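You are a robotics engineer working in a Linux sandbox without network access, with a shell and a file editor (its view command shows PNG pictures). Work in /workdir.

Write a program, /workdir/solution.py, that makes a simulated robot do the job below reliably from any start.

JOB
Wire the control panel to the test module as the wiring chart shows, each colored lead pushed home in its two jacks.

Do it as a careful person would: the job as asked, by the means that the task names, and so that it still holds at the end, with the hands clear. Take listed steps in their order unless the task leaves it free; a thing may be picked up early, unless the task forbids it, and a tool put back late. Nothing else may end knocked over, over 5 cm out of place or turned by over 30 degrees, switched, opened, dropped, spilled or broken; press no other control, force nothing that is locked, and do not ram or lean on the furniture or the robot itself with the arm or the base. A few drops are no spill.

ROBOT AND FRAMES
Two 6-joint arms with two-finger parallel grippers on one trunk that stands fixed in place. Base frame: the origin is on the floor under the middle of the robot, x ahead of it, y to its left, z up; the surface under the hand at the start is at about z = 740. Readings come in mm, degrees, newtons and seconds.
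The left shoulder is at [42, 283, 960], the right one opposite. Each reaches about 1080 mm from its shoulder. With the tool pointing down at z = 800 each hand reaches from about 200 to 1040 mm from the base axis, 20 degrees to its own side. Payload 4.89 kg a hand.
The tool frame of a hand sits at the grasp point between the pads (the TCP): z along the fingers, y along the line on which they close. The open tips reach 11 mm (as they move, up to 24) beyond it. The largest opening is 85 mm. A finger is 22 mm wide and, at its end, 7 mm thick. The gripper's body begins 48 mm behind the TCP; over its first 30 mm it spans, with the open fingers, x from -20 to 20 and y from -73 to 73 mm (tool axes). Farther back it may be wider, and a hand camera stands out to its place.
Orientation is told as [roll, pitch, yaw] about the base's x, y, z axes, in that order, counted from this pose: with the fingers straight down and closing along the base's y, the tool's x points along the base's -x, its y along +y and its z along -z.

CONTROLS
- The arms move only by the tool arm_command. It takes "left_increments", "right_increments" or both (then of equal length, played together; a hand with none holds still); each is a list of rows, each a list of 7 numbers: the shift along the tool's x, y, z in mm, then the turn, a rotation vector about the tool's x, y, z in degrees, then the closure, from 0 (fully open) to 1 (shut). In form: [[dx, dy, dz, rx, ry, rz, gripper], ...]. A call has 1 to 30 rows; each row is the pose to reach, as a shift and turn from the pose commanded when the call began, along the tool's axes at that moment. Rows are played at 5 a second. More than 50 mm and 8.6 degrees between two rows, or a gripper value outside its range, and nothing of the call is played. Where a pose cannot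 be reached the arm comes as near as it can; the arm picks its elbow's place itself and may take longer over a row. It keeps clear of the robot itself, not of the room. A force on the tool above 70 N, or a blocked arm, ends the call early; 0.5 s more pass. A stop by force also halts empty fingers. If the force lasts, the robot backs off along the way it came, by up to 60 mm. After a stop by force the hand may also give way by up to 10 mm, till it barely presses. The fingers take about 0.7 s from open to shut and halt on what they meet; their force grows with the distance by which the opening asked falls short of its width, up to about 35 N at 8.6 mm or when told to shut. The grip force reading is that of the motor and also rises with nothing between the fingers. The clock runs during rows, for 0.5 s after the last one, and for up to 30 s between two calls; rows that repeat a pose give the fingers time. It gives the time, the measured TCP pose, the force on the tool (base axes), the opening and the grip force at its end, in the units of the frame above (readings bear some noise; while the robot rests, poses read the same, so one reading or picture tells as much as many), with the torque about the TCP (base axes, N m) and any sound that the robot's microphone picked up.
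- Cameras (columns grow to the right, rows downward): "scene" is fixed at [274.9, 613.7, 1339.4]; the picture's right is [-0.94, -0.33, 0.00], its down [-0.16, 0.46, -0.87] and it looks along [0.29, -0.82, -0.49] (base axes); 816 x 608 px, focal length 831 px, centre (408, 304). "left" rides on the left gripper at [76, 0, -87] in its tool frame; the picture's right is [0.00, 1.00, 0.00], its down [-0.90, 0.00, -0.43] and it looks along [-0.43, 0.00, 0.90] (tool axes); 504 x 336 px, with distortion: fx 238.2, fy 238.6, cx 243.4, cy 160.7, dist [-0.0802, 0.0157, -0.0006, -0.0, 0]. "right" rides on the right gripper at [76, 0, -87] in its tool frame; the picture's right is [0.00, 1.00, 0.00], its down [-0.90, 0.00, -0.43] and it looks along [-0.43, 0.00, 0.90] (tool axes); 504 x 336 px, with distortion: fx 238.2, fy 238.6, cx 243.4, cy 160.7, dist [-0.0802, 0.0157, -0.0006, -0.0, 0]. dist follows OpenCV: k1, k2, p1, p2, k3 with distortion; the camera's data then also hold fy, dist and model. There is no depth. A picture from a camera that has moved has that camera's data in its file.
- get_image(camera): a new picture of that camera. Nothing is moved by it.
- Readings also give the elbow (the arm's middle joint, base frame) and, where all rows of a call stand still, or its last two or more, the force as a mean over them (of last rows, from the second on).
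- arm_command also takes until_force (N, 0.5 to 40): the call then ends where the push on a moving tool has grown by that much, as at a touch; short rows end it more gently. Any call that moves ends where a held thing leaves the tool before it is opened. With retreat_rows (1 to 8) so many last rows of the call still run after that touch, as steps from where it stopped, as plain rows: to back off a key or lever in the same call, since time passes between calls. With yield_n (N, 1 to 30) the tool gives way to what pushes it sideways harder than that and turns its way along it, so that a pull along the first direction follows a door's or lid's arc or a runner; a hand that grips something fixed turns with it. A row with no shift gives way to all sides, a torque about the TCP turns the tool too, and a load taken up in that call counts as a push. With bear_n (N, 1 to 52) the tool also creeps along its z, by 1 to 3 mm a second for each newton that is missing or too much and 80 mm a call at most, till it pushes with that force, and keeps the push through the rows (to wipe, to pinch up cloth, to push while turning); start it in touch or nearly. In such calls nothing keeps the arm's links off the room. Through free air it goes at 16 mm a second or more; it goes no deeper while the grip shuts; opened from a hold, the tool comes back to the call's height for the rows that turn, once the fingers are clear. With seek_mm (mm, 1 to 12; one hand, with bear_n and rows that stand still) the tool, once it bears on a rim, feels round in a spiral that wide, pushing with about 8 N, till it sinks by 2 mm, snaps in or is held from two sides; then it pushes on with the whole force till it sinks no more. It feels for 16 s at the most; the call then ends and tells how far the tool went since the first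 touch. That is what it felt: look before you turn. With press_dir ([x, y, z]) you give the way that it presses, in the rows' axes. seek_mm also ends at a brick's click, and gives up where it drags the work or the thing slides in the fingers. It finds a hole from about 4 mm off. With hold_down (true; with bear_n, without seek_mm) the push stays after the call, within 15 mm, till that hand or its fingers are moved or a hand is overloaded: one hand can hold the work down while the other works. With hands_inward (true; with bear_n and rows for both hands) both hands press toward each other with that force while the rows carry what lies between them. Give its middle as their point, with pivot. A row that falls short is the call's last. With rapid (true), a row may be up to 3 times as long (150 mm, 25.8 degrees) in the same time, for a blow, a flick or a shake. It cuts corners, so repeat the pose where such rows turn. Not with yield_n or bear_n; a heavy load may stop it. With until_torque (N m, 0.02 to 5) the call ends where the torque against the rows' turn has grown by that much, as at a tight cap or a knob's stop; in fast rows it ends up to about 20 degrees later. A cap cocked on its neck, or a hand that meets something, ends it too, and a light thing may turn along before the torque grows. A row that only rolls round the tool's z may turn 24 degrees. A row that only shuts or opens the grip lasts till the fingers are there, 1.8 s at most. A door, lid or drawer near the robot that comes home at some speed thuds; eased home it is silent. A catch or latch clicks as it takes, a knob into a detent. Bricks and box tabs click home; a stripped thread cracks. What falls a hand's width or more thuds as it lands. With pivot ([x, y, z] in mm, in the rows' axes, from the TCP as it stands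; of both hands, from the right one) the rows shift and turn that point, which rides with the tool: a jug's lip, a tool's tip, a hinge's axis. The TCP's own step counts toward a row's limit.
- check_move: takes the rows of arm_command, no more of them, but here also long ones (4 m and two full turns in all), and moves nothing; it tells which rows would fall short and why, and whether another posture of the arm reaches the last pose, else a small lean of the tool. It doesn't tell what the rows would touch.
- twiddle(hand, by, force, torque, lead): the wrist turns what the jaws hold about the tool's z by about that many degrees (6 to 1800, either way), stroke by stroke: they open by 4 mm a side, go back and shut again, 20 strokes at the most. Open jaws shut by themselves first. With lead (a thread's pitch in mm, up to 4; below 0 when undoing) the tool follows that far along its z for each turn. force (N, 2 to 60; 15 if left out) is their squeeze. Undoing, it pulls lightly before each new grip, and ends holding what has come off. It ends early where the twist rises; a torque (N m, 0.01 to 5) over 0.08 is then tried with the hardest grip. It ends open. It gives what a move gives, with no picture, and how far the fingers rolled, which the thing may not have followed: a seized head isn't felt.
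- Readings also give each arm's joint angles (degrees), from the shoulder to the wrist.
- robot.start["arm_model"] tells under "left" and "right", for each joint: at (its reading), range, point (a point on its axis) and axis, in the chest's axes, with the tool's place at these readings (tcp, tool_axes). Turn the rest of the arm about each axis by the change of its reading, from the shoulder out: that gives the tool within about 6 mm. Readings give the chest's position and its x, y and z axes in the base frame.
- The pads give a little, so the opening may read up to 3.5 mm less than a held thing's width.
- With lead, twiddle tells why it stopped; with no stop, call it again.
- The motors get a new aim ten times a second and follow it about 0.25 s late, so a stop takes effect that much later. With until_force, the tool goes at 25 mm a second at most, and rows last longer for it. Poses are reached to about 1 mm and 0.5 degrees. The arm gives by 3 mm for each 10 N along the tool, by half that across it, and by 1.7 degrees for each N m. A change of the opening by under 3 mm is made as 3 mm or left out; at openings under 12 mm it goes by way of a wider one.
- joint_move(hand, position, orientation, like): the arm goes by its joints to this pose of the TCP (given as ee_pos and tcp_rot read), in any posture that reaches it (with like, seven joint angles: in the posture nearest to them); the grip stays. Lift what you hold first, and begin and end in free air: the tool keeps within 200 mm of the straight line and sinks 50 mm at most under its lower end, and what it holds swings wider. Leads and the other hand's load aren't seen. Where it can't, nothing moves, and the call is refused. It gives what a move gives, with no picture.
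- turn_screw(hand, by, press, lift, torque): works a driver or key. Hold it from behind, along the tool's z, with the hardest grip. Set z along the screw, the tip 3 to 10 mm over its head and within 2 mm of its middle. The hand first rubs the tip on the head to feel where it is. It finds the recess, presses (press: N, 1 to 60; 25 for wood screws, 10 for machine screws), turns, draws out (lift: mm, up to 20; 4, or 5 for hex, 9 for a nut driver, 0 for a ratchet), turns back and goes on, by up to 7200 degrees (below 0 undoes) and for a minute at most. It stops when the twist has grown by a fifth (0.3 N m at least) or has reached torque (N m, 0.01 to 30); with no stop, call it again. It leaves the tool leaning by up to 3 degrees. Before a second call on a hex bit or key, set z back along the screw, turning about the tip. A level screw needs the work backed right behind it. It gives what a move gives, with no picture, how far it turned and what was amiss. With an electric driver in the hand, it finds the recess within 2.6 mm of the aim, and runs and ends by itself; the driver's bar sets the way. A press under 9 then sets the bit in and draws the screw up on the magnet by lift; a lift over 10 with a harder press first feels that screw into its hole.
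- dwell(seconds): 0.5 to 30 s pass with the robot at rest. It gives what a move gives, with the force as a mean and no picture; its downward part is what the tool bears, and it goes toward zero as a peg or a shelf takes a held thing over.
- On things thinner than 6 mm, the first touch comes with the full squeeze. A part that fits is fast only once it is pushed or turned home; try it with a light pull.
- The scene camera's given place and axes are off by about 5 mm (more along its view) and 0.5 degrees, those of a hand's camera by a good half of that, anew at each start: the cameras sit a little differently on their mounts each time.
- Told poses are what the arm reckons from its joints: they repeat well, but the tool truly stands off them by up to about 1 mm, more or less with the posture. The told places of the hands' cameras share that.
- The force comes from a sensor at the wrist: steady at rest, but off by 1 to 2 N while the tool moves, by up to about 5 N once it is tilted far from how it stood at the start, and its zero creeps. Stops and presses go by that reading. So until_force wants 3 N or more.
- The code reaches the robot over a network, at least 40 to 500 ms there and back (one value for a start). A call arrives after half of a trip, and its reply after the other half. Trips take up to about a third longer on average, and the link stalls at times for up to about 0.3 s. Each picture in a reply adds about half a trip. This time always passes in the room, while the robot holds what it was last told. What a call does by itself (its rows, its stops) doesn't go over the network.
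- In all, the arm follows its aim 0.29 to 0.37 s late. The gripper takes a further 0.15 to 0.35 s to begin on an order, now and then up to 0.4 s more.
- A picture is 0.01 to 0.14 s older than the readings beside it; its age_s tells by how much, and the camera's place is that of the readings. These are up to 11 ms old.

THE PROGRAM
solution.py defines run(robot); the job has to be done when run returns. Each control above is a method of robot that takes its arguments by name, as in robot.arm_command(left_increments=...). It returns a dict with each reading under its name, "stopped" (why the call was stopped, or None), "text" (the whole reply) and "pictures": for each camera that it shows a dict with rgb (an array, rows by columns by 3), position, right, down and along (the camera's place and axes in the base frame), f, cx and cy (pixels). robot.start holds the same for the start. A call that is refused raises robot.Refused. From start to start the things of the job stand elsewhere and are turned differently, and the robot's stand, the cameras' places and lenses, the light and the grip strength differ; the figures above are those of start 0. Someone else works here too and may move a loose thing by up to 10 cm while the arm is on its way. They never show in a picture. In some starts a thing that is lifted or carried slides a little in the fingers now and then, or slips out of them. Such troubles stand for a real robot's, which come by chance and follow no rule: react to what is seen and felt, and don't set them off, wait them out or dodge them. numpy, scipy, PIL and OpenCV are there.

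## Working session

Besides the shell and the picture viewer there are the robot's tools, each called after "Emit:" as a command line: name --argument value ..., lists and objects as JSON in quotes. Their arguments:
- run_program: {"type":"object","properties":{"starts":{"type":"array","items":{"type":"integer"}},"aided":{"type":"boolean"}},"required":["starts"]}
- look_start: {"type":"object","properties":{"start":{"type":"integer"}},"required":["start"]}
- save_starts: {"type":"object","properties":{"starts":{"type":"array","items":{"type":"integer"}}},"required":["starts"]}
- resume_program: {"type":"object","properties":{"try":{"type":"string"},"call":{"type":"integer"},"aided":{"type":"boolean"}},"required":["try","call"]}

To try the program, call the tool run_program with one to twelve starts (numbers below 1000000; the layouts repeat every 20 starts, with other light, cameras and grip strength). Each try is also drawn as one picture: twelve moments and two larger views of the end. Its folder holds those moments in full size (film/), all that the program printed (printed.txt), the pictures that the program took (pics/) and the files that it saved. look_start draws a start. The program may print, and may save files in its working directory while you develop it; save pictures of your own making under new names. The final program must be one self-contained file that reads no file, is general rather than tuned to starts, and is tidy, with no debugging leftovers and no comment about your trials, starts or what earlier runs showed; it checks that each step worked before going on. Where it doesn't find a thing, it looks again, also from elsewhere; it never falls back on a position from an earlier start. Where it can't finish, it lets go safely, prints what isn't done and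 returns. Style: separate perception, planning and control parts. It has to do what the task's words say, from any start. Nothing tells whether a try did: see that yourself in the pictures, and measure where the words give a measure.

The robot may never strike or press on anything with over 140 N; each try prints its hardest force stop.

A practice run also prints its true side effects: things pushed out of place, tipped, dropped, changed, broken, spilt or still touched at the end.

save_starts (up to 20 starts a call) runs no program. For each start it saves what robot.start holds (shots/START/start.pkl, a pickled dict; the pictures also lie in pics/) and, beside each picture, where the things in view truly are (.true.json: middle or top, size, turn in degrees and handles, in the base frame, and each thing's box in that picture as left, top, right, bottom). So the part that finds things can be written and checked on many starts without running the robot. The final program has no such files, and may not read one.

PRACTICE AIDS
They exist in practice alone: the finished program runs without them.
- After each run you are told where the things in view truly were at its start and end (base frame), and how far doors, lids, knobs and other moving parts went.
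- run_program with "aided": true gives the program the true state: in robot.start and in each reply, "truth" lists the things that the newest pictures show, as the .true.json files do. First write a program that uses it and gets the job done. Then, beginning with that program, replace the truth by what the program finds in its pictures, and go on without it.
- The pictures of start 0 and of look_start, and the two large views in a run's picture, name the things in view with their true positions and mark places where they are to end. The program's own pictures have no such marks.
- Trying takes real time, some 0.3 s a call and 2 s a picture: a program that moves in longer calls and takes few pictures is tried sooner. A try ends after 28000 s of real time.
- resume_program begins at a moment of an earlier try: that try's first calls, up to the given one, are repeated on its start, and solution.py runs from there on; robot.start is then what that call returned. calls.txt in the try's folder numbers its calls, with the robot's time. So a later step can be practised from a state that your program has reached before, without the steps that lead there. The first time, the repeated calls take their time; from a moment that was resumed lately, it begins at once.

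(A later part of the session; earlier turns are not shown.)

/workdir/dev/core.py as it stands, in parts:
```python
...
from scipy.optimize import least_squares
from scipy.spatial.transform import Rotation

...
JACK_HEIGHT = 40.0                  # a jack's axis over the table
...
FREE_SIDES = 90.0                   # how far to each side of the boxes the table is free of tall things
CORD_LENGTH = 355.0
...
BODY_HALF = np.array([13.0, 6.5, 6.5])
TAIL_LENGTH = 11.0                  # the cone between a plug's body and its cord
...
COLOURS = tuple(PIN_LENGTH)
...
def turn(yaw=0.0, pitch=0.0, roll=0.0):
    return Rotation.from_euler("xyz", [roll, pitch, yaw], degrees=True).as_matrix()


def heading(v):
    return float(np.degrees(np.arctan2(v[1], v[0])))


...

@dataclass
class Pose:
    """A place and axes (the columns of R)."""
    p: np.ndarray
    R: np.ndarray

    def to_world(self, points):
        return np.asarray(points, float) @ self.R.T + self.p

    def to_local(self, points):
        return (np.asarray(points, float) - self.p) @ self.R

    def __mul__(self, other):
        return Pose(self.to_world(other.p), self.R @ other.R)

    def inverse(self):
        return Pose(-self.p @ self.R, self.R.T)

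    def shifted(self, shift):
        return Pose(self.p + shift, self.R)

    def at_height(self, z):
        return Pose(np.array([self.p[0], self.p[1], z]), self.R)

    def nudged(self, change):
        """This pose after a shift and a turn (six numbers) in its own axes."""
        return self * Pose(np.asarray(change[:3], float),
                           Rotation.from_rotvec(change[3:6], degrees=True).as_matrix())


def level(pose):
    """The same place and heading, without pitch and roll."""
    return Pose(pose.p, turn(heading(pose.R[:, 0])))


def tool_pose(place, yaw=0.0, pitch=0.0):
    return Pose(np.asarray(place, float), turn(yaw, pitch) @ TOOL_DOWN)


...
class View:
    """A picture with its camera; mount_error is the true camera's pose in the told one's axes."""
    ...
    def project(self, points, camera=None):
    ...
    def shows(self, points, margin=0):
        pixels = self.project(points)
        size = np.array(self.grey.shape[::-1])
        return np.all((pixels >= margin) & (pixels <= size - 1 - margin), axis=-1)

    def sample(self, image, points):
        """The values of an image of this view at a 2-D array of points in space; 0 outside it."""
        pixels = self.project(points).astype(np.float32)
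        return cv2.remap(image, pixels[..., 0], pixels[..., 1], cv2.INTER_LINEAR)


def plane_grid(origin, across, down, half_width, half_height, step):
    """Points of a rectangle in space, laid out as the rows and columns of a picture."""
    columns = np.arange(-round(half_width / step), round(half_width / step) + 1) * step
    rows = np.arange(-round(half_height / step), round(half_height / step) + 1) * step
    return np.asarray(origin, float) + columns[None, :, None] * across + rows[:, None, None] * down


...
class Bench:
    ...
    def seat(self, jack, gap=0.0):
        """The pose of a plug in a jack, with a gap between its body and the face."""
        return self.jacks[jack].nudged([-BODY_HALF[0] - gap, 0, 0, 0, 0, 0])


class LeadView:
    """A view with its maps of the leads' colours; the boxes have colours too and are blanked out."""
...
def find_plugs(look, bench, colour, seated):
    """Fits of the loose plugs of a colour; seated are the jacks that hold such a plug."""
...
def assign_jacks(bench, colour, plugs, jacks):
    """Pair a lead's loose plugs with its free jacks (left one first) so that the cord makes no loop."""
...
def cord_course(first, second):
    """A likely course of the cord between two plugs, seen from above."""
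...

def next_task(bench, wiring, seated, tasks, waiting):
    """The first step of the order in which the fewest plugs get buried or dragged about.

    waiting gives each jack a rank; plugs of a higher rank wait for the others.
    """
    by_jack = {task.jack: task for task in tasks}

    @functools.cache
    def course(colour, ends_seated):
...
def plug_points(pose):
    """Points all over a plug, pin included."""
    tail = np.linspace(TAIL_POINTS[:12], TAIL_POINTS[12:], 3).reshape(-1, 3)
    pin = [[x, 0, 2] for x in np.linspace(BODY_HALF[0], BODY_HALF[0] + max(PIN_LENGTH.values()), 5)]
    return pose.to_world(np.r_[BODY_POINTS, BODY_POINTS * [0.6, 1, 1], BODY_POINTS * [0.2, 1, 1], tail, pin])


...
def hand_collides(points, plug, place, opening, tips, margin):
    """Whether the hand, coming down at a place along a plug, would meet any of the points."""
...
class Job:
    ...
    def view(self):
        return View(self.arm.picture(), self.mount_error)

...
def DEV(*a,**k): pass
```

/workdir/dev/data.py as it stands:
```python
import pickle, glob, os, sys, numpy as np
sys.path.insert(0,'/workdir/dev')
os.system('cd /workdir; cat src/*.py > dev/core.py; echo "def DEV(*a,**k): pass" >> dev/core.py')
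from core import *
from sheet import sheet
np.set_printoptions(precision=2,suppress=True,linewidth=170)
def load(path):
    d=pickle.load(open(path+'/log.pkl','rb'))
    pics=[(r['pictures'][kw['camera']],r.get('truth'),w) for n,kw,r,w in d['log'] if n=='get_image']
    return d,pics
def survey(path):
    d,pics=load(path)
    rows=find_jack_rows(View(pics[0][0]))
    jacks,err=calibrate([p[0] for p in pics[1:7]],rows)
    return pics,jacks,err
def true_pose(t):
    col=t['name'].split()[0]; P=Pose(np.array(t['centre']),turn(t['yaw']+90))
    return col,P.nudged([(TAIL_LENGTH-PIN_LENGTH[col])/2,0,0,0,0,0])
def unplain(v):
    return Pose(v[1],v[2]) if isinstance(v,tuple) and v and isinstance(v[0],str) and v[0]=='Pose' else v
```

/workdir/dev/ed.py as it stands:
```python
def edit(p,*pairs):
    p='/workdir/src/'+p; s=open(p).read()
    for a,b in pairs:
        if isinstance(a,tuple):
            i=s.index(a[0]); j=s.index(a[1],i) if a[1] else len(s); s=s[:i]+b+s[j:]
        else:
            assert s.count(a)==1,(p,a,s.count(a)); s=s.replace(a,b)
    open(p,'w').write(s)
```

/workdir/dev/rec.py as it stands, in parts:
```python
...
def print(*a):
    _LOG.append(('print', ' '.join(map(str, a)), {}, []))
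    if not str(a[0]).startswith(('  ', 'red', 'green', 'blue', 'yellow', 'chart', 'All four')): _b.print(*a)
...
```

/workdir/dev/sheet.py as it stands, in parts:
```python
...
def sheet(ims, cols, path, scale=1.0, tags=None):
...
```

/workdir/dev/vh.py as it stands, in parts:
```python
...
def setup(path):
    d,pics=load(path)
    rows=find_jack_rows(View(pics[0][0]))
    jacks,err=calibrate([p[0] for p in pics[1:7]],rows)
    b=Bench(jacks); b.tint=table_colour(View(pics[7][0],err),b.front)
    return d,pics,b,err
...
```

```bash
cd /workdir/dev; cat >> ../src/e_plugs.py <<'E'
# ----------------------------------------------------------------------------------------------
# Perception: how the leads lie on each other
# ----------------------------------------------------------------------------------------------
def cheapest_path(costs, start, end):
    """The cells of a grid along the cheapest way between two of them."""
    cells = np.arange(costs.size).reshape(costs.shape)
    steps = [(cells[:-1], cells[1:], 1.0), (cells[:, :-1], cells[:, 1:], 1.0),
             (cells[:-1, :-1], cells[1:, 1:], 1.41), (cells[:-1, 1:], cells[1:, :-1], 1.41)]
    a, b, length = (np.concatenate(part) for part in zip(*((a.ravel(), b.ravel(), np.full(a.size, d)) for a, b, d in steps)))
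    graph = csr_matrix((length * (costs.flat[a] + costs.flat[b]), (a, b)), shape=(costs.size,) * 2)
    before = dijkstra(graph, directed=False, indices=start, return_predecessors=True)[1]
    path = [end]
    while path[-1] != start:
        path.append(before[path[-1]])
    return np.array(path[::-1])


def find_layers(near, far, bench, ends):
    """The pairs (lower, upper) of leads that cross, from a view of the table near the boxes and one farther back.

    ends holds the two plugs of each lead; its cord is followed from one to the other.
    """
    points = plane_grid(bench.front.to_world([-215, 0, 4 - JACK_HEIGHT]), bench.front.R[:, 1], bench.front.R[:, 0],
                        bench.half_width + FREE_SIDES, 215, 1.5)
    is_near = (bench.front.to_local(points)[..., 0] > -200) & near.view.shows(points)
    maps = {c: np.where(is_near, near.view.sample(near.maps[c], points), far.view.sample(far.maps[c], points)) for c in COLOURS}
    in_near_view = near.view.project(points.reshape(-1, 3))
    layers = set()
    for colour, plugs in ends.items():
        tails = near.view.project([plug.to_world([-BODY_HALF[0] - 4, 0, 0]) for plug in plugs])
        start, end = (np.linalg.norm(in_near_view - tail, axis=1).argmin() for tail in tails)
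        path = cheapest_path(1 / (0.02 + maps[colour] + 0.1 * np.max(list(maps.values()), axis=0)), start, end)
        for other in COLOURS:
            if np.clip(maps[other].flat[path] - maps[colour].flat[path], 0, 1).sum() > 0.5:
                layers.add((colour, other))
        DEV('trace', colour=colour, path=points.reshape(-1, 3)[path], under={o: np.clip(maps[o].flat[path] - maps[colour].flat[path], 0, 1) for o in COLOURS}, own=maps[colour].flat[path])  # DEV
    return layers


E
python - <<'E'
from ed import edit
edit('a_head.py',("from scipy.spatial.transform","from scipy.sparse import csr_matrix\nfrom scipy.sparse.csgraph import dijkstra\nfrom scipy.spatial.transform"))
E
cat > lay.py <<'E'
from vh import *
import core,time
W=dict(red=(0,5),yellow=(2,7),green=(1,4),blue=(3,6))
def state(path):
    d,pics,b,err=setup(path)
    near,far=[LeadView(View(p[0],err),b) for p in pics[-2:]]
    tasks=[]
    for c in COLOURS:
        F=sorted(find_plugs(near,b,c,[]),key=lambda f:f.doubt)[:2]
        tasks+=assign_jacks(b,c,[f.pose for f in F],list(W[c]))
    return b,near,far,tasks
if __name__=='__main__':
  ims=[];tags=[]
  for path in sorted(glob.glob('/workdir/runs/013*')):
    b,near,far,tasks=state(path); tr=[]
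    core.DEV=lambda tag,**k: tr.append(k)
    ends={c:[t.plug for t in tasks if t.colour==c] for c in COLOURS}
    t0=time.time(); L=find_layers(near,far,b,{c:e for c,e in ends.items() if len(e)==2})
    print(path[-2:],len(tasks),round(time.time()-t0,1),' '.join(f"{k['colour'][0]}({len(k['path'])},{k['own'].min():.1f})"+''.join(f"<{o[0]}{v.sum():.1f}" for o,v in k['under'].items() if v.sum()>0.05) for k in tr))
    g=plane_grid(b.front.to_world([-215,0,-36]),-b.front.R[:,1],-b.front.R[:,0],290,215,1.0)
    isn=((b.front.to_local(g)[...,0]>-200)&near.view.shows(g))[...,None]
    im=np.where(isn,near.view.sample(near.view.rgb,g),far.view.sample(far.view.rgb,g))
    im=(np.clip(im/255,0,1)**0.8*255).astype(np.uint8).copy()
    for k in tr:
        q=b.front.to_local(k['path']); 
        for (x,y,_),u in zip(q,np.max(list(k['under'].values()),axis=0)):
            if u>0.05: cv2.circle(im,(int(290-y),int(-x)),7,(255,255,255),1)
    ims.append(im); tags.append(path[-2:])
  sheet(ims,3,'z.png',1.0,tags)
E
python lay.py
```

```text
20 8 0.4 r(246,0.5) y(222,0.0)<r5.7 g(248,0.4) b(243,0.7)
22 8 0.4 r(233,0.0)<y7.7 y(247,0.0)<r3.6 g(247,0.3) b(251,0.0)<y2.0
26 8 0.5 r(241,0.1)<y0.1 y(247,0.0)<r6.1 g(236,0.7) b(245,0.6)
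29 8 0.4 r(233,0.0)<y11.7 y(213,0.0)<r2.1 g(243,0.6) b(204,0.2)
30 8 0.5 r(246,0.5) y(251,0.3) g(242,0.5) b(238,0.4)
31 8 0.7 r(246,0.0)<y0.4<g3.1 y(248,0.3) g(230,0.0)<r7.0<y0.2 b(237,0.9)
33 8 0.3 r(249,0.0)<y0.4<g0.9 y(251,0.1) g(236,0.0)<r9.2<y0.6 b(239,0.4)
34 8 0.4 r(248,0.4) y(240,0.0)<b1.9 g(248,0.3) b(241,0.0)<y5.0
37 8 0.4 r(247,0.4) y(219,0.0)<b5.2 g(249,0.3) b(246,0.1)
38 8 0.3 r(220,0.5) y(217,0.4) g(245,0.5) b(245,0.8)
```

View /workdir/dev/z.png

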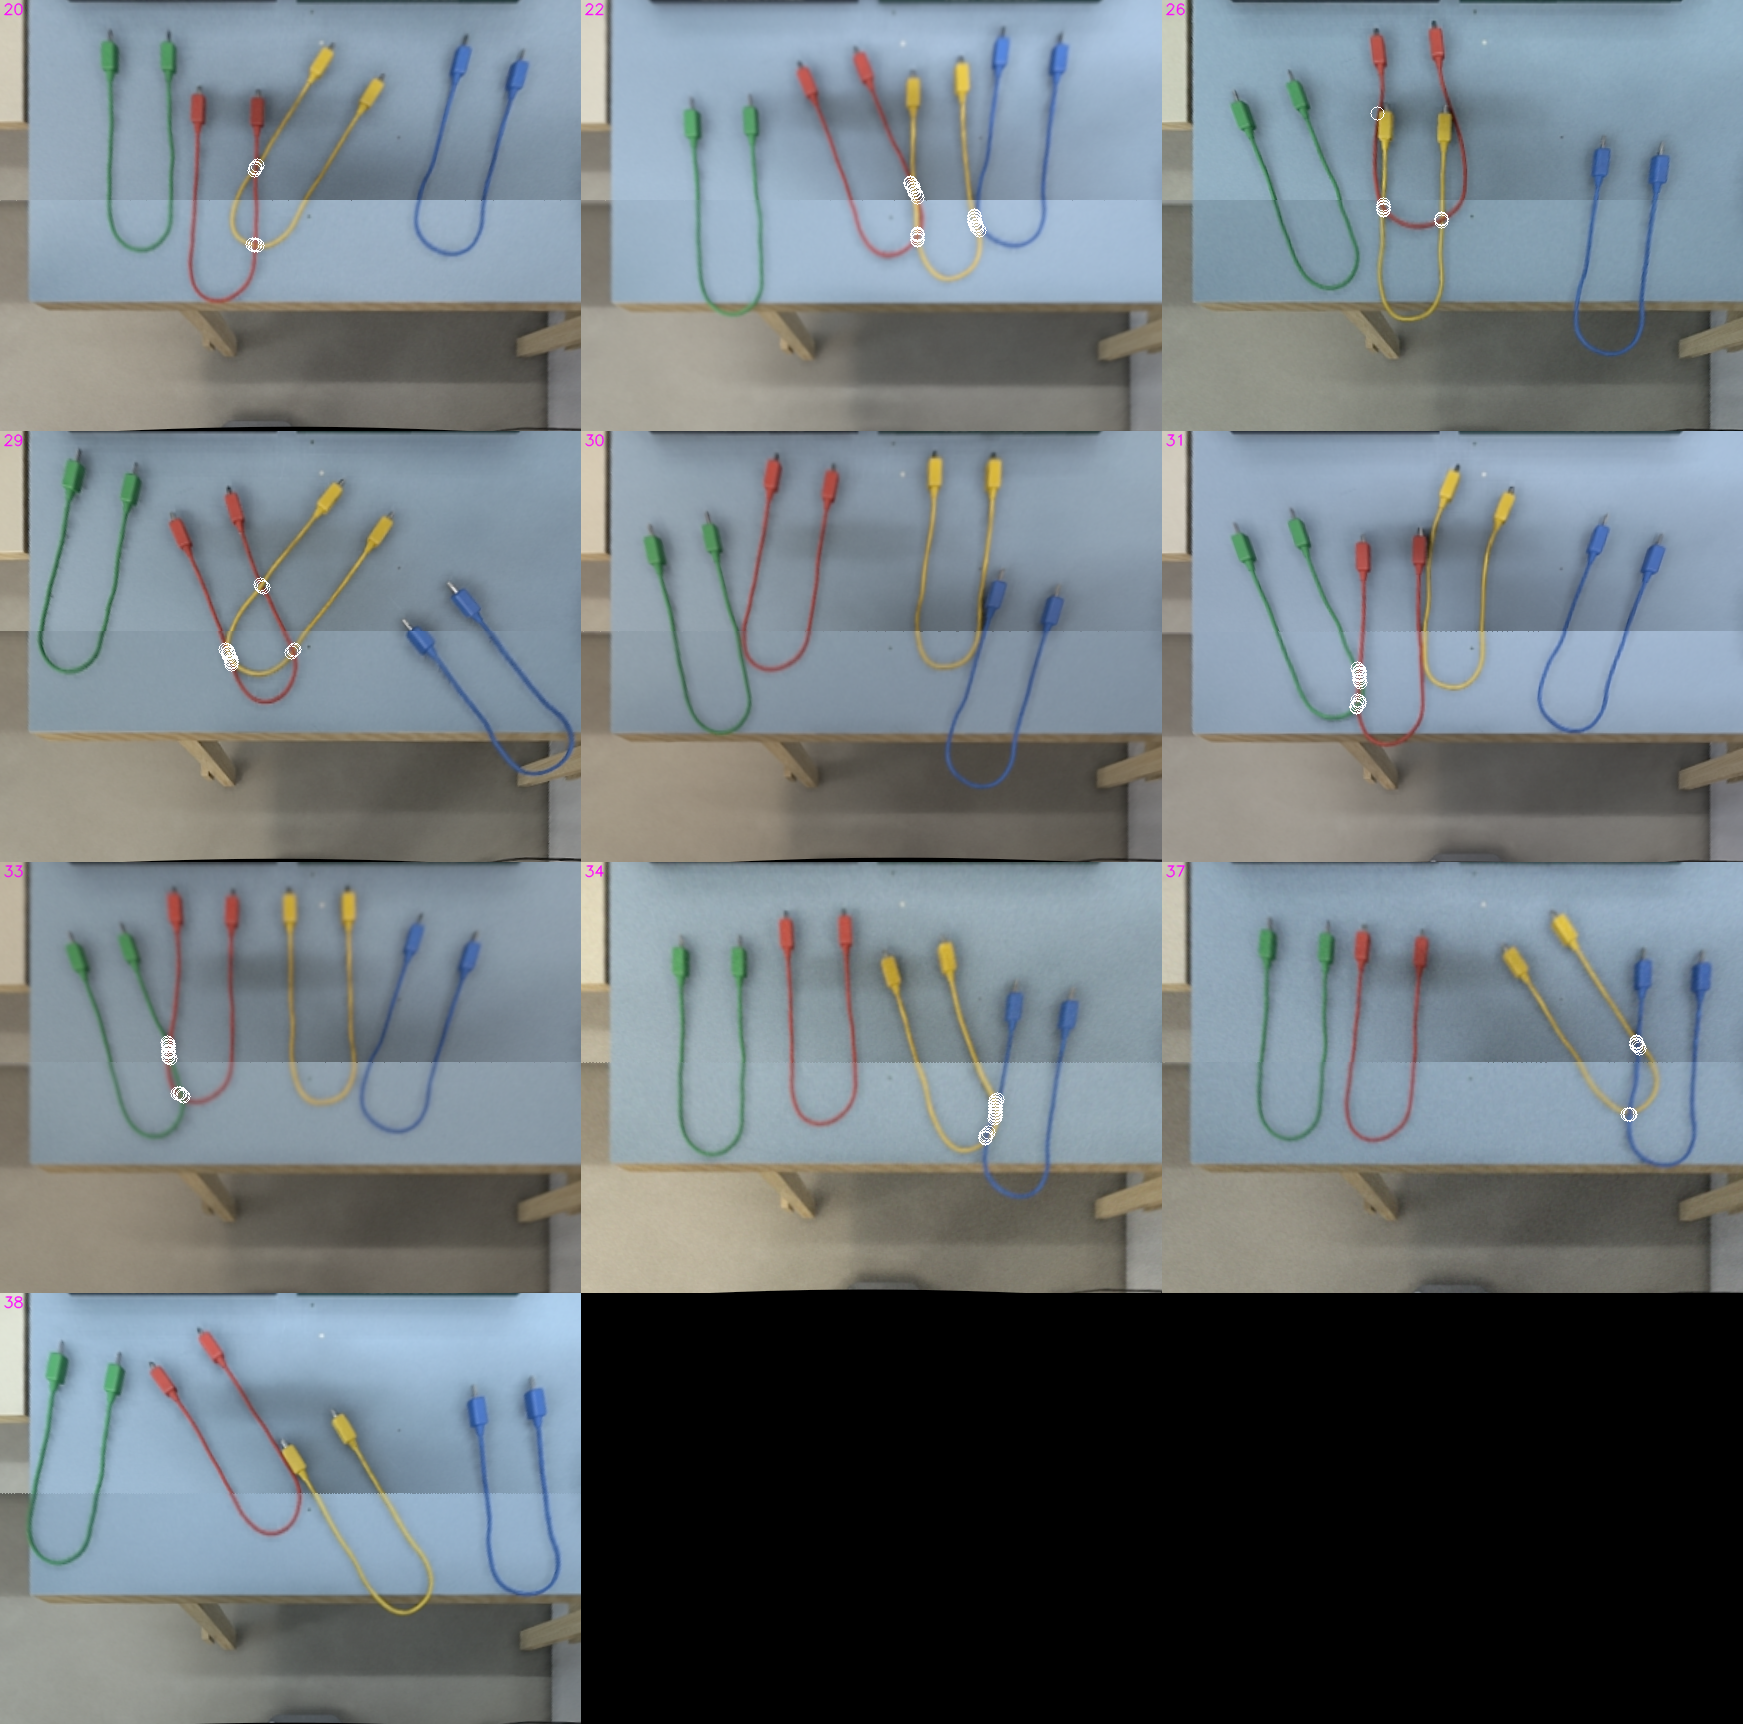

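```bash
cd /workdir/dev
python - <<'E'
from ed import edit
edit('e_plugs.py',(("def find_layers(",None),'''@dataclass
class Trace:
    """A cord's course over the table from plug to plug, and the points of it where its colour is hidden."""
    points: np.ndarray
    hidden: np.ndarray


def trace_cords(near, far, bench, ends):
    """Follow each cord between the plugs given for it, in a view near the boxes and one farther back."""
    grid = plane_grid(bench.front.to_world([-200, 0, 4 - JACK_HEIGHT]), bench.front.R[:, 1], bench.front.R[:, 0],
                      bench.half_width + FREE_SIDES, 200, 1.5)
    is_near = (bench.front.to_local(grid)[..., 0] > -200) & near.view.shows(grid)
    maps = {c: np.where(is_near, near.view.sample(near.maps[c], grid), far.view.sample(far.maps[c], grid)) for c in COLOURS}
    points, any_colour = grid.reshape(-1, 3), np.max(list(maps.values()), axis=0)
    traces = {}
    for colour, plugs in ends.items():
        tails = near.view.project([plug.to_world([-BODY_HALF[0] - 4, 0, 0]) for plug in plugs])
        start, end = (np.linalg.norm(near.view.project(points) - tail, axis=1).argmin() for tail in tails)
        path = cheapest_path(1 / (0.02 + maps[colour] + 0.1 * any_colour), start, end)
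        traces[colour] = Trace(points[path], (maps[colour] < 0.2 * any_colour).flat[path])
    return traces


def find_pins(traces, wiring):
    """For each plug, the plugs whose cords lie on top where its own cord first meets them."""
    pins = {jack: set() for jack in range(8)}
    for (colour, own), (other_colour, other) in itertools.permutations(traces.items(), 2):
        apart = np.linalg.norm(own.points[:, None] - other.points, axis=2)
        under = own.hidden & (apart.min(axis=1) < 4)
        over = (apart[:, other.hidden] < 4).any(axis=1)
        for jack, along in zip(wiring[colour], (np.arange(len(under)), np.arange(len(under))[::-1])):
            crossings = [k for k in along[:int(0.6 * len(along))] if under[k] or over[k]]
            if crossings and under[crossings[0]]:
                pins[jack].add(wiring[other_colour][2 * apart[crossings[0]].argmin() // len(other.points)])
    return pins


'''))
edit('f_plan.py',(("def next_task(","# ---------------------------------------------------------------------"),'''def crosses(line, course):
    """How likely it is (0 to 1) that a line ends on the other side of a course that is only roughly known."""
    def side(ends, points):
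        along, to = np.diff(ends, axis=0)[:, None], points - ends[:-1, None]
        return along[..., 0] * to[..., 1] > along[..., 1] * to[..., 0]

    courses = [course + shift for shift in ((0, 0), (15, 0), (-15, 0), (0, 12), (0, -12))]
    return np.mean([(np.diff(side(line, c)) & np.diff(side(c, line)).T).sum() % 2 for c in courses])


def next_task(bench, wiring, seated, tasks, pins, waiting):
    """The first step of the order in which the fewest plugs get buried, hooked or dragged about.

    waiting gives each jack a rank; plugs of a higher rank wait for the others.
    """
    by_jack = {task.jack: task for task in tasks}

    @functools.cache
    def course(colour, ends_in):
        ends = [bench.seat(end) if end in ends_in else by_jack[end].plug
                for end in wiring[colour] if end in ends_in or end in by_jack]
        return cord_course(*ends) if len(ends) == 2 else None

    @functools.cache
    def burden(jack, own_in, colour, ends_in):
        """What one lead, with these of its ends in, adds to the trouble of moving a plug."""
        task, cord, own = by_jack[jack], course(colour, ends_in), course(by_jack[jack].colour, own_in)
        trouble = sum(10.0 * hand_collides(plug_points(bench.seat(end)), level(task.plug), -5, 26, bench.table + 1, 6)
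                      for end in ends_in)
        if cord is None or own is None:
            return trouble
        own = own if jack == wiring[task.colour][0] else own[::-1]
        if colour == task.colour:
            cord = own[20:]
            trouble += (np.linalg.norm(bench.jacks[jack].p[:2] - own[-1]) / 350) ** 4 * (not ends_in)
        else:
            moved = ends_in - seated
            under = 1.0 if pins[jack] & set(wiring[colour]) - moved else crosses(own[:42], cord) * bool(moved)
            across = crosses(np.array([task.plug.p[:2], bench.seat(jack, 20).p[:2]]), cord)
            trouble += under * (2.5 * across if len(ends_in) == 2 else 1.5 + across) + 0.2 * (len(ends_in) == 1)
        distance = np.linalg.norm(cord - task.plug.p[:2], axis=1).min()
        return trouble + np.exp(-(distance / 30) ** 2) * (1.0 if ends_in else 0.5)

    def cost(done, jack):
        ends_in = {colour: done & set(ends) for colour, ends in wiring.items()}
        now = sum(burden(jack, ends_in[by_jack[jack].colour], colour, ends_in[colour]) for colour in wiring)
        return now + least_cost(done | {jack})

    @functools.cache
    def least_cost(done):
        return min((cost(done, jack) for jack in by_jack if jack not in done), default=0.0)

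    DEV('dp', cost=cost, least=least_cost)  # DEV
    return min(tasks, key=lambda task: (waiting[task.jack], cost(frozenset(seated), task.jack)))


'''))
E
cat > lay.py <<'E'
from vh import *
import core,time
W=dict(red=(0,5),yellow=(2,7),green=(1,4),blue=(3,6)); N='rgybgrby'
def state(path):
    d,pics,b,err=setup(path)
    near,far=[LeadView(View(p[0],err),b) for p in pics[-2:]]
    tasks=[]
    for c in COLOURS:
        F=sorted(find_plugs(near,b,c,[]),key=lambda f:f.doubt)[:2]
        tasks+=assign_jacks(b,c,[f.pose for f in F],list(W[c]))
    return b,near,far,tasks
if __name__=='__main__':
  if not os.path.exists('lay.pkl'):
    S={}
    for path in sorted(glob.glob('/workdir/runs/013*')):
        b,near,far,tasks=state(path); S[path[-2:]]=(b,tasks,trace_cords(near,far,b,{c:[t.plug for t in tasks if t.colour==c] for c in COLOURS}))
    pickle.dump(S,open('lay.pkl','wb'))
  for k,(b,tasks,traces) in pickle.load(open('lay.pkl','rb')).items():
    pins=find_pins(traces,W); tr=[]
    core.DEV=lambda tag,**k: tr.append(k)
    t0=time.time(); next_task(b,W,set(),tasks,pins,[0]*8); cost,least=tr[0]['cost'],tr[0]['least']
    done=frozenset(); s=''
    while len(done)<8:
        j=min((j for j in range(8) if j not in done),key=lambda j:cost(done,j)); s+=f" {N[j]}{j}:{cost(done,j)-least(done|{j}):.1f}"; done|={j}
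    print(k,' '.join(f"{N[j]}{j}<"+','.join(f"{N[q]}{q}" for q in p) for j,p in pins.items() if p),'|',s,f"= {least(frozenset()):.1f}",round(time.time()-t0,1))
E
python lay.py
```

```text
20 y2<r5 y7<r5 |  r0:0.3 r5:0.2 y7:0.9 y2:0.2 g4:0.7 g1:1.4 b3:1.3 b6:0.1 = 5.0 0.2
22 b3<y7 r5<y2 b6<y7 |  y7:0.2 r0:0.3 y2:0.4 b3:0.5 b6:1.2 r5:0.4 g4:1.2 g1:0.2 = 4.5 0.2
26 y2<r0 y7<r5 |  r5:0.1 r0:0.0 y2:1.0 y7:0.8 g4:1.4 g1:0.1 b3:0.7 b6:0.0 = 4.0 0.4
29 r0<y2 r5<y2 y7<r5 |  y7:1.6 y2:0.0 r5:1.0 g1:0.2 g4:0.9 r0:3.3 b6:0.2 b3:0.2 = 7.4 0.2
30  |  r0:0.1 y7:0.2 y2:0.2 r5:0.2 b3:0.6 b6:0.0 g4:1.3 g1:0.0 = 2.5 0.2
31 g4<r0 |  y2:0.1 y7:0.0 r0:0.3 r5:0.8 b3:1.3 b6:0.0 g4:1.4 g1:0.0 = 3.9 0.3
33 g4<r0 r5<g4 |  r0:0.0 y7:0.3 r5:1.7 y2:0.0 b3:0.9 b6:0.8 g4:1.4 g1:0.1 = 5.3 0.2
34 y2<b3 b3<y7 |  r0:0.1 y2:2.0 y7:0.2 r5:0.3 g4:1.4 g1:0.4 b3:0.7 b6:0.0 = 5.0 0.2
37 y2<b3 y7<b3 |  y7:1.6 r0:0.4 r5:0.2 y2:2.4 g4:1.1 g1:0.9 b6:0.0 b3:0.3 = 6.8 0.2
38  |  r0:0.0 r5:0.0 y2:0.2 y7:0.2 g1:0.1 g4:1.3 b6:0.0 b3:0.4 = 2.2 0.2
```

```bash
cd /workdir/dev; python - <<'E'
from ed import edit
edit('e_plugs.py',(("def cheapest_path(",None),'''@dataclass
class Leg:
    """The stretch of cord behind a plug, as points on the table, with something about each of them."""
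    points: np.ndarray
    run: np.ndarray         # the length of cord up to the point
    course: np.ndarray      # the direction of the cord, away from the plug
    hidden: np.ndarray      # whether another lead lies on it
    crowding: np.ndarray    # how much lies where the fingers would come down beside it


def longest_line(costs, start, limit):
    """The cells of a grid along the longest of the cheapest ways from a start that cost less than a limit."""
    cells = np.arange(costs.size).reshape(costs.shape)
    pairs = ((cells[:-1], cells[1:], 1.0), (cells[:, :-1], cells[:, 1:], 1.0),
             (cells[:-1, :-1], cells[1:, 1:], 1.41), (cells[:-1, 1:], cells[1:, :-1], 1.41))
    a, b, length = np.hstack([[a.ravel(), b.ravel(), np.full(a.size, length)] for a, b, length in pairs])
    a, b = a.astype(int), b.astype(int)
    graph = csr_matrix((length * (costs.flat[a] + costs.flat[b]) / 2, (a, b)), shape=(costs.size,) * 2)
    total, before = dijkstra(graph, directed=False, indices=start, limit=limit, return_predecessors=True)
    steps = {start: 0}
    for cell in np.argsort(total)[1:np.isfinite(total).sum()]:
        steps[cell] = steps[before[cell]] + 1
    line = [max(steps, key=lambda cell: steps[cell] - costs.flat[cell])]
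    while line[-1] != start:
        line.append(before[line[-1]])
    return np.array(line[::-1])


def trace_legs(near, far, bench, plugs):
    """Follow the cords of some plugs, given as {jack: (colour, pose)}, in a view near the boxes and one farther back."""
    grid = plane_grid(bench.front.to_world([-200, 0, 4 - JACK_HEIGHT]), bench.front.R[:, 1], bench.front.R[:, 0],
                      bench.half_width + FREE_SIDES, 200, 1.5)

    def seen(colour, at):
        is_near = (bench.front.to_local(at)[..., 0] > -200) & near.view.shows(at)
        return np.where(is_near, near.view.sample(near.maps[colour], at), far.view.sample(far.maps[colour], at))

    maps = {colour: seen(colour, grid) for colour in COLOURS}
    any_colour, cells = np.max(list(maps.values()), axis=0), grid.reshape(-1, 3)
    pixels = near.view.project(cells)
    footprint = np.array([(x, y, 0) for x in range(-14, 15, 2) for y in range(-24, 25, 2) if abs(y) > 7])
    legs = {}
    for jack, (colour, plug) in plugs.items():
        tail = near.view.project(plug.to_world([-BODY_HALF[0] - TAIL_LENGTH / 2, 0, 0]))
        line = longest_line(1 / (0.02 + maps[colour] + 0.1 * any_colour), np.linalg.norm(pixels - tail, axis=1).argmin(), 600)
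        if len(line) < 10:
            continue
        points = ndimage.gaussian_filter1d(cells[line], 2, axis=0, mode="nearest")
        run = np.r_[0, np.cumsum(np.linalg.norm(np.diff(points, axis=0), axis=1))]
        course = ndimage.gaussian_filter1d(points, 5, axis=0, order=1, mode="nearest")
        beside = np.array([point + footprint @ turn(heading(way)).T for point, way in zip(points, course)])
        crowding = sum(seen(lead, beside) for lead in COLOURS).mean(axis=1)
        hidden = (maps[colour] < 0.2 * any_colour).flat[line]
        legs[jack] = Leg(*(part[run < 0.57 * CORD_LENGTH] for part in (points, run, course, hidden, crowding)))
    return legs


def find_pins(legs, wiring):
    """For each plug, the plugs whose legs lie on top where its own leg first meets their lead."""
    pins = {jack: set() for jack in range(8)}
    for (jack, leg), ends in itertools.product(legs.items(), wiring.values()):
        crossings = []
        for end in set(ends) & set(legs) if jack not in ends else ():
            apart = np.linalg.norm(leg.points[:, None] - legs[end].points, axis=2)
            under, over = leg.hidden & (apart.min(axis=1) < 4), (apart[:, legs[end].hidden] < 4).any(axis=1)
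            crossings += [(k, legs[end].run[apart[k].argmin()], under[k], end) for k in np.flatnonzero(under | over)]
        if crossings and min(crossings)[2]:
            pins[jack].add(min(crossings)[3])
    return pins


'''))
E
cat > lay.py <<'E'
from vh import *
import core,time
W=dict(red=(0,5),yellow=(2,7),green=(1,4),blue=(3,6)); N='rgybgrby'
def state(path):
    d,pics,b,err=setup(path)
    near,far=[LeadView(View(p[0],err),b) for p in pics[-2:]]
    tasks=[]
    for c in COLOURS:
        F=sorted(find_plugs(near,b,c,[]),key=lambda f:f.doubt)[:2]
        tasks+=assign_jacks(b,c,[f.pose for f in F],list(W[c]))
    return b,near,far,tasks
def draw(b,near,far,legs,s=1.0):
    g=plane_grid(b.front.to_world([-170,0,-36]),-b.front.R[:,1],-b.front.R[:,0],290,185,1/s)
    isn=((b.front.to_local(g)[...,0]>-200)&near.view.shows(g))[...,None]
    im=np.where(isn,near.view.sample(near.view.rgb,g),far.view.sample(far.view.rgb,g))
    im=(np.clip(im/255,0,1)**0.8*255).astype(np.uint8).copy()
    for j,l in legs.items():
        for (x,y,_),h,c in list(zip(b.front.to_local(l.points),l.hidden,l.crowding)):
            u=(int((290-y)*s),int((15-x)*s))
            if h: cv2.circle(im,u,5,(255,255,255),1)
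        for (x,y,_),c in list(zip(b.front.to_local(l.points),l.crowding))[::4]:
            cv2.circle(im,(int((290-y)*s),int((15-x)*s)),1 if c<0.01 else 0,(0,0,0),-1)
    return im
if __name__=='__main__':
  if not os.path.exists('lay.pkl'):
    S={}; ims=[]
    for path in sorted(glob.glob('/workdir/runs/013*')):
        b,near,far,tasks=state(path); t0=time.time(); legs=trace_legs(near,far,b,{t.jack:(t.colour,t.plug) for t in tasks}); S[path[-2:]]=(b,tasks,legs)
        print(round(time.time()-t0,1),[int(l.run[-1]) for l in legs.values()]); ims.append(draw(b,near,far,legs,0.8))
    pickle.dump(S,open('lay.pkl','wb')); sheet(ims[1:7],3,'z.png')
  for k,(b,tasks,traces) in pickle.load(open('lay.pkl','rb')).items():
    pins=find_pins(traces,W); tr=[]
    core.DEV=lambda tag,**k: tr.append(k)
    t0=time.time(); next_task(b,W,set(),tasks,pins,[0]*8); cost,least=tr[0]['cost'],tr[0]['least']
    done=frozenset(); s=''
    while len(done)<8:
        j=min((j for j in range(8) if j not in done),key=lambda j:cost(done,j)); s+=f" {N[j]}{j}:{cost(done,j)-least(done|{j}):.1f}"; done|={j}
    print(k,' '.join(f"{N[j]}{j}<"+','.join(f"{N[q]}{q}" for q in p) for j,p in pins.items() if p),'|',s,f"= {least(frozenset()):.1f}",round(time.time()-t0,1))
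E
rm -f lay.pkl; python lay.py
```

```text
1.5 [201, 201, 201, 200, 201, 202, 202, 200]
0.6 [201, 202, 201, 201, 202, 202, 177, 201]
1.3 [201, 201, 201, 201, 201, 200, 201, 201]
0.9 [200, 201, 201, 201, 200, 202, 201, 202]
0.8 [201, 202, 200, 202, 200, 200, 201, 201]
0.8 [201, 201, 202, 201, 201, 202, 200, 200]
0.8 [201, 200, 201, 202, 202, 201, 201, 201]
0.8 [200, 200, 200, 201, 200, 201, 138, 200]
0.8 [200, 201, 201, 200, 200, 201, 201, 201]
1.0 [202, 200, 200, 201, 201, 201, 201, 201]
20 y2<r5 y7<r5 |  r0:0.3 r5:0.2 y7:0.9 y2:0.2 g4:0.7 g1:1.4 b3:1.3 b6:0.1 = 5.0 0.2
22 b3<y7 r5<y2 |  y7:0.2 r0:0.3 y2:0.4 b3:0.5 b6:1.2 r5:0.4 g4:1.2 g1:0.2 = 4.5 0.2
26 y2<r0 y7<r5 |  r5:0.1 r0:0.0 y2:1.0 y7:0.8 g4:1.4 g1:0.1 b3:0.7 b6:0.0 = 4.0 0.2
29 r0<y2 r5<y2 y7<r5 |  y7:1.6 y2:0.0 r5:1.0 g1:0.2 g4:0.9 r0:3.3 b6:0.2 b3:0.2 = 7.4 0.2
30  |  r0:0.1 y7:0.2 y2:0.2 r5:0.2 b3:0.6 b6:0.0 g4:1.3 g1:0.0 = 2.5 0.2
31 g4<r0 |  y2:0.1 y7:0.0 r0:0.3 r5:0.8 b3:1.3 b6:0.0 g4:1.4 g1:0.0 = 3.9 0.2
33 g4<r0 |  r0:0.0 y7:0.3 r5:0.2 y2:0.0 b3:0.9 b6:0.8 g4:1.4 g1:0.1 = 3.8 0.2
34 b3<y7 |  r0:0.1 y2:0.5 y7:0.2 r5:0.3 g4:1.4 g1:0.4 b3:0.7 b6:0.0 = 3.5 0.2
37 y2<b3 y7<b3 |  y7:1.6 r0:0.4 r5:0.2 y2:2.4 g4:1.1 g1:0.9 b6:0.0 b3:0.3 = 6.8 0.2
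38  |  r0:0.0 r5:0.0 y2:0.2 y7:0.2 g1:0.1 g4:1.3 b6:0.0 b3:0.4 = 2.2 0.2
```

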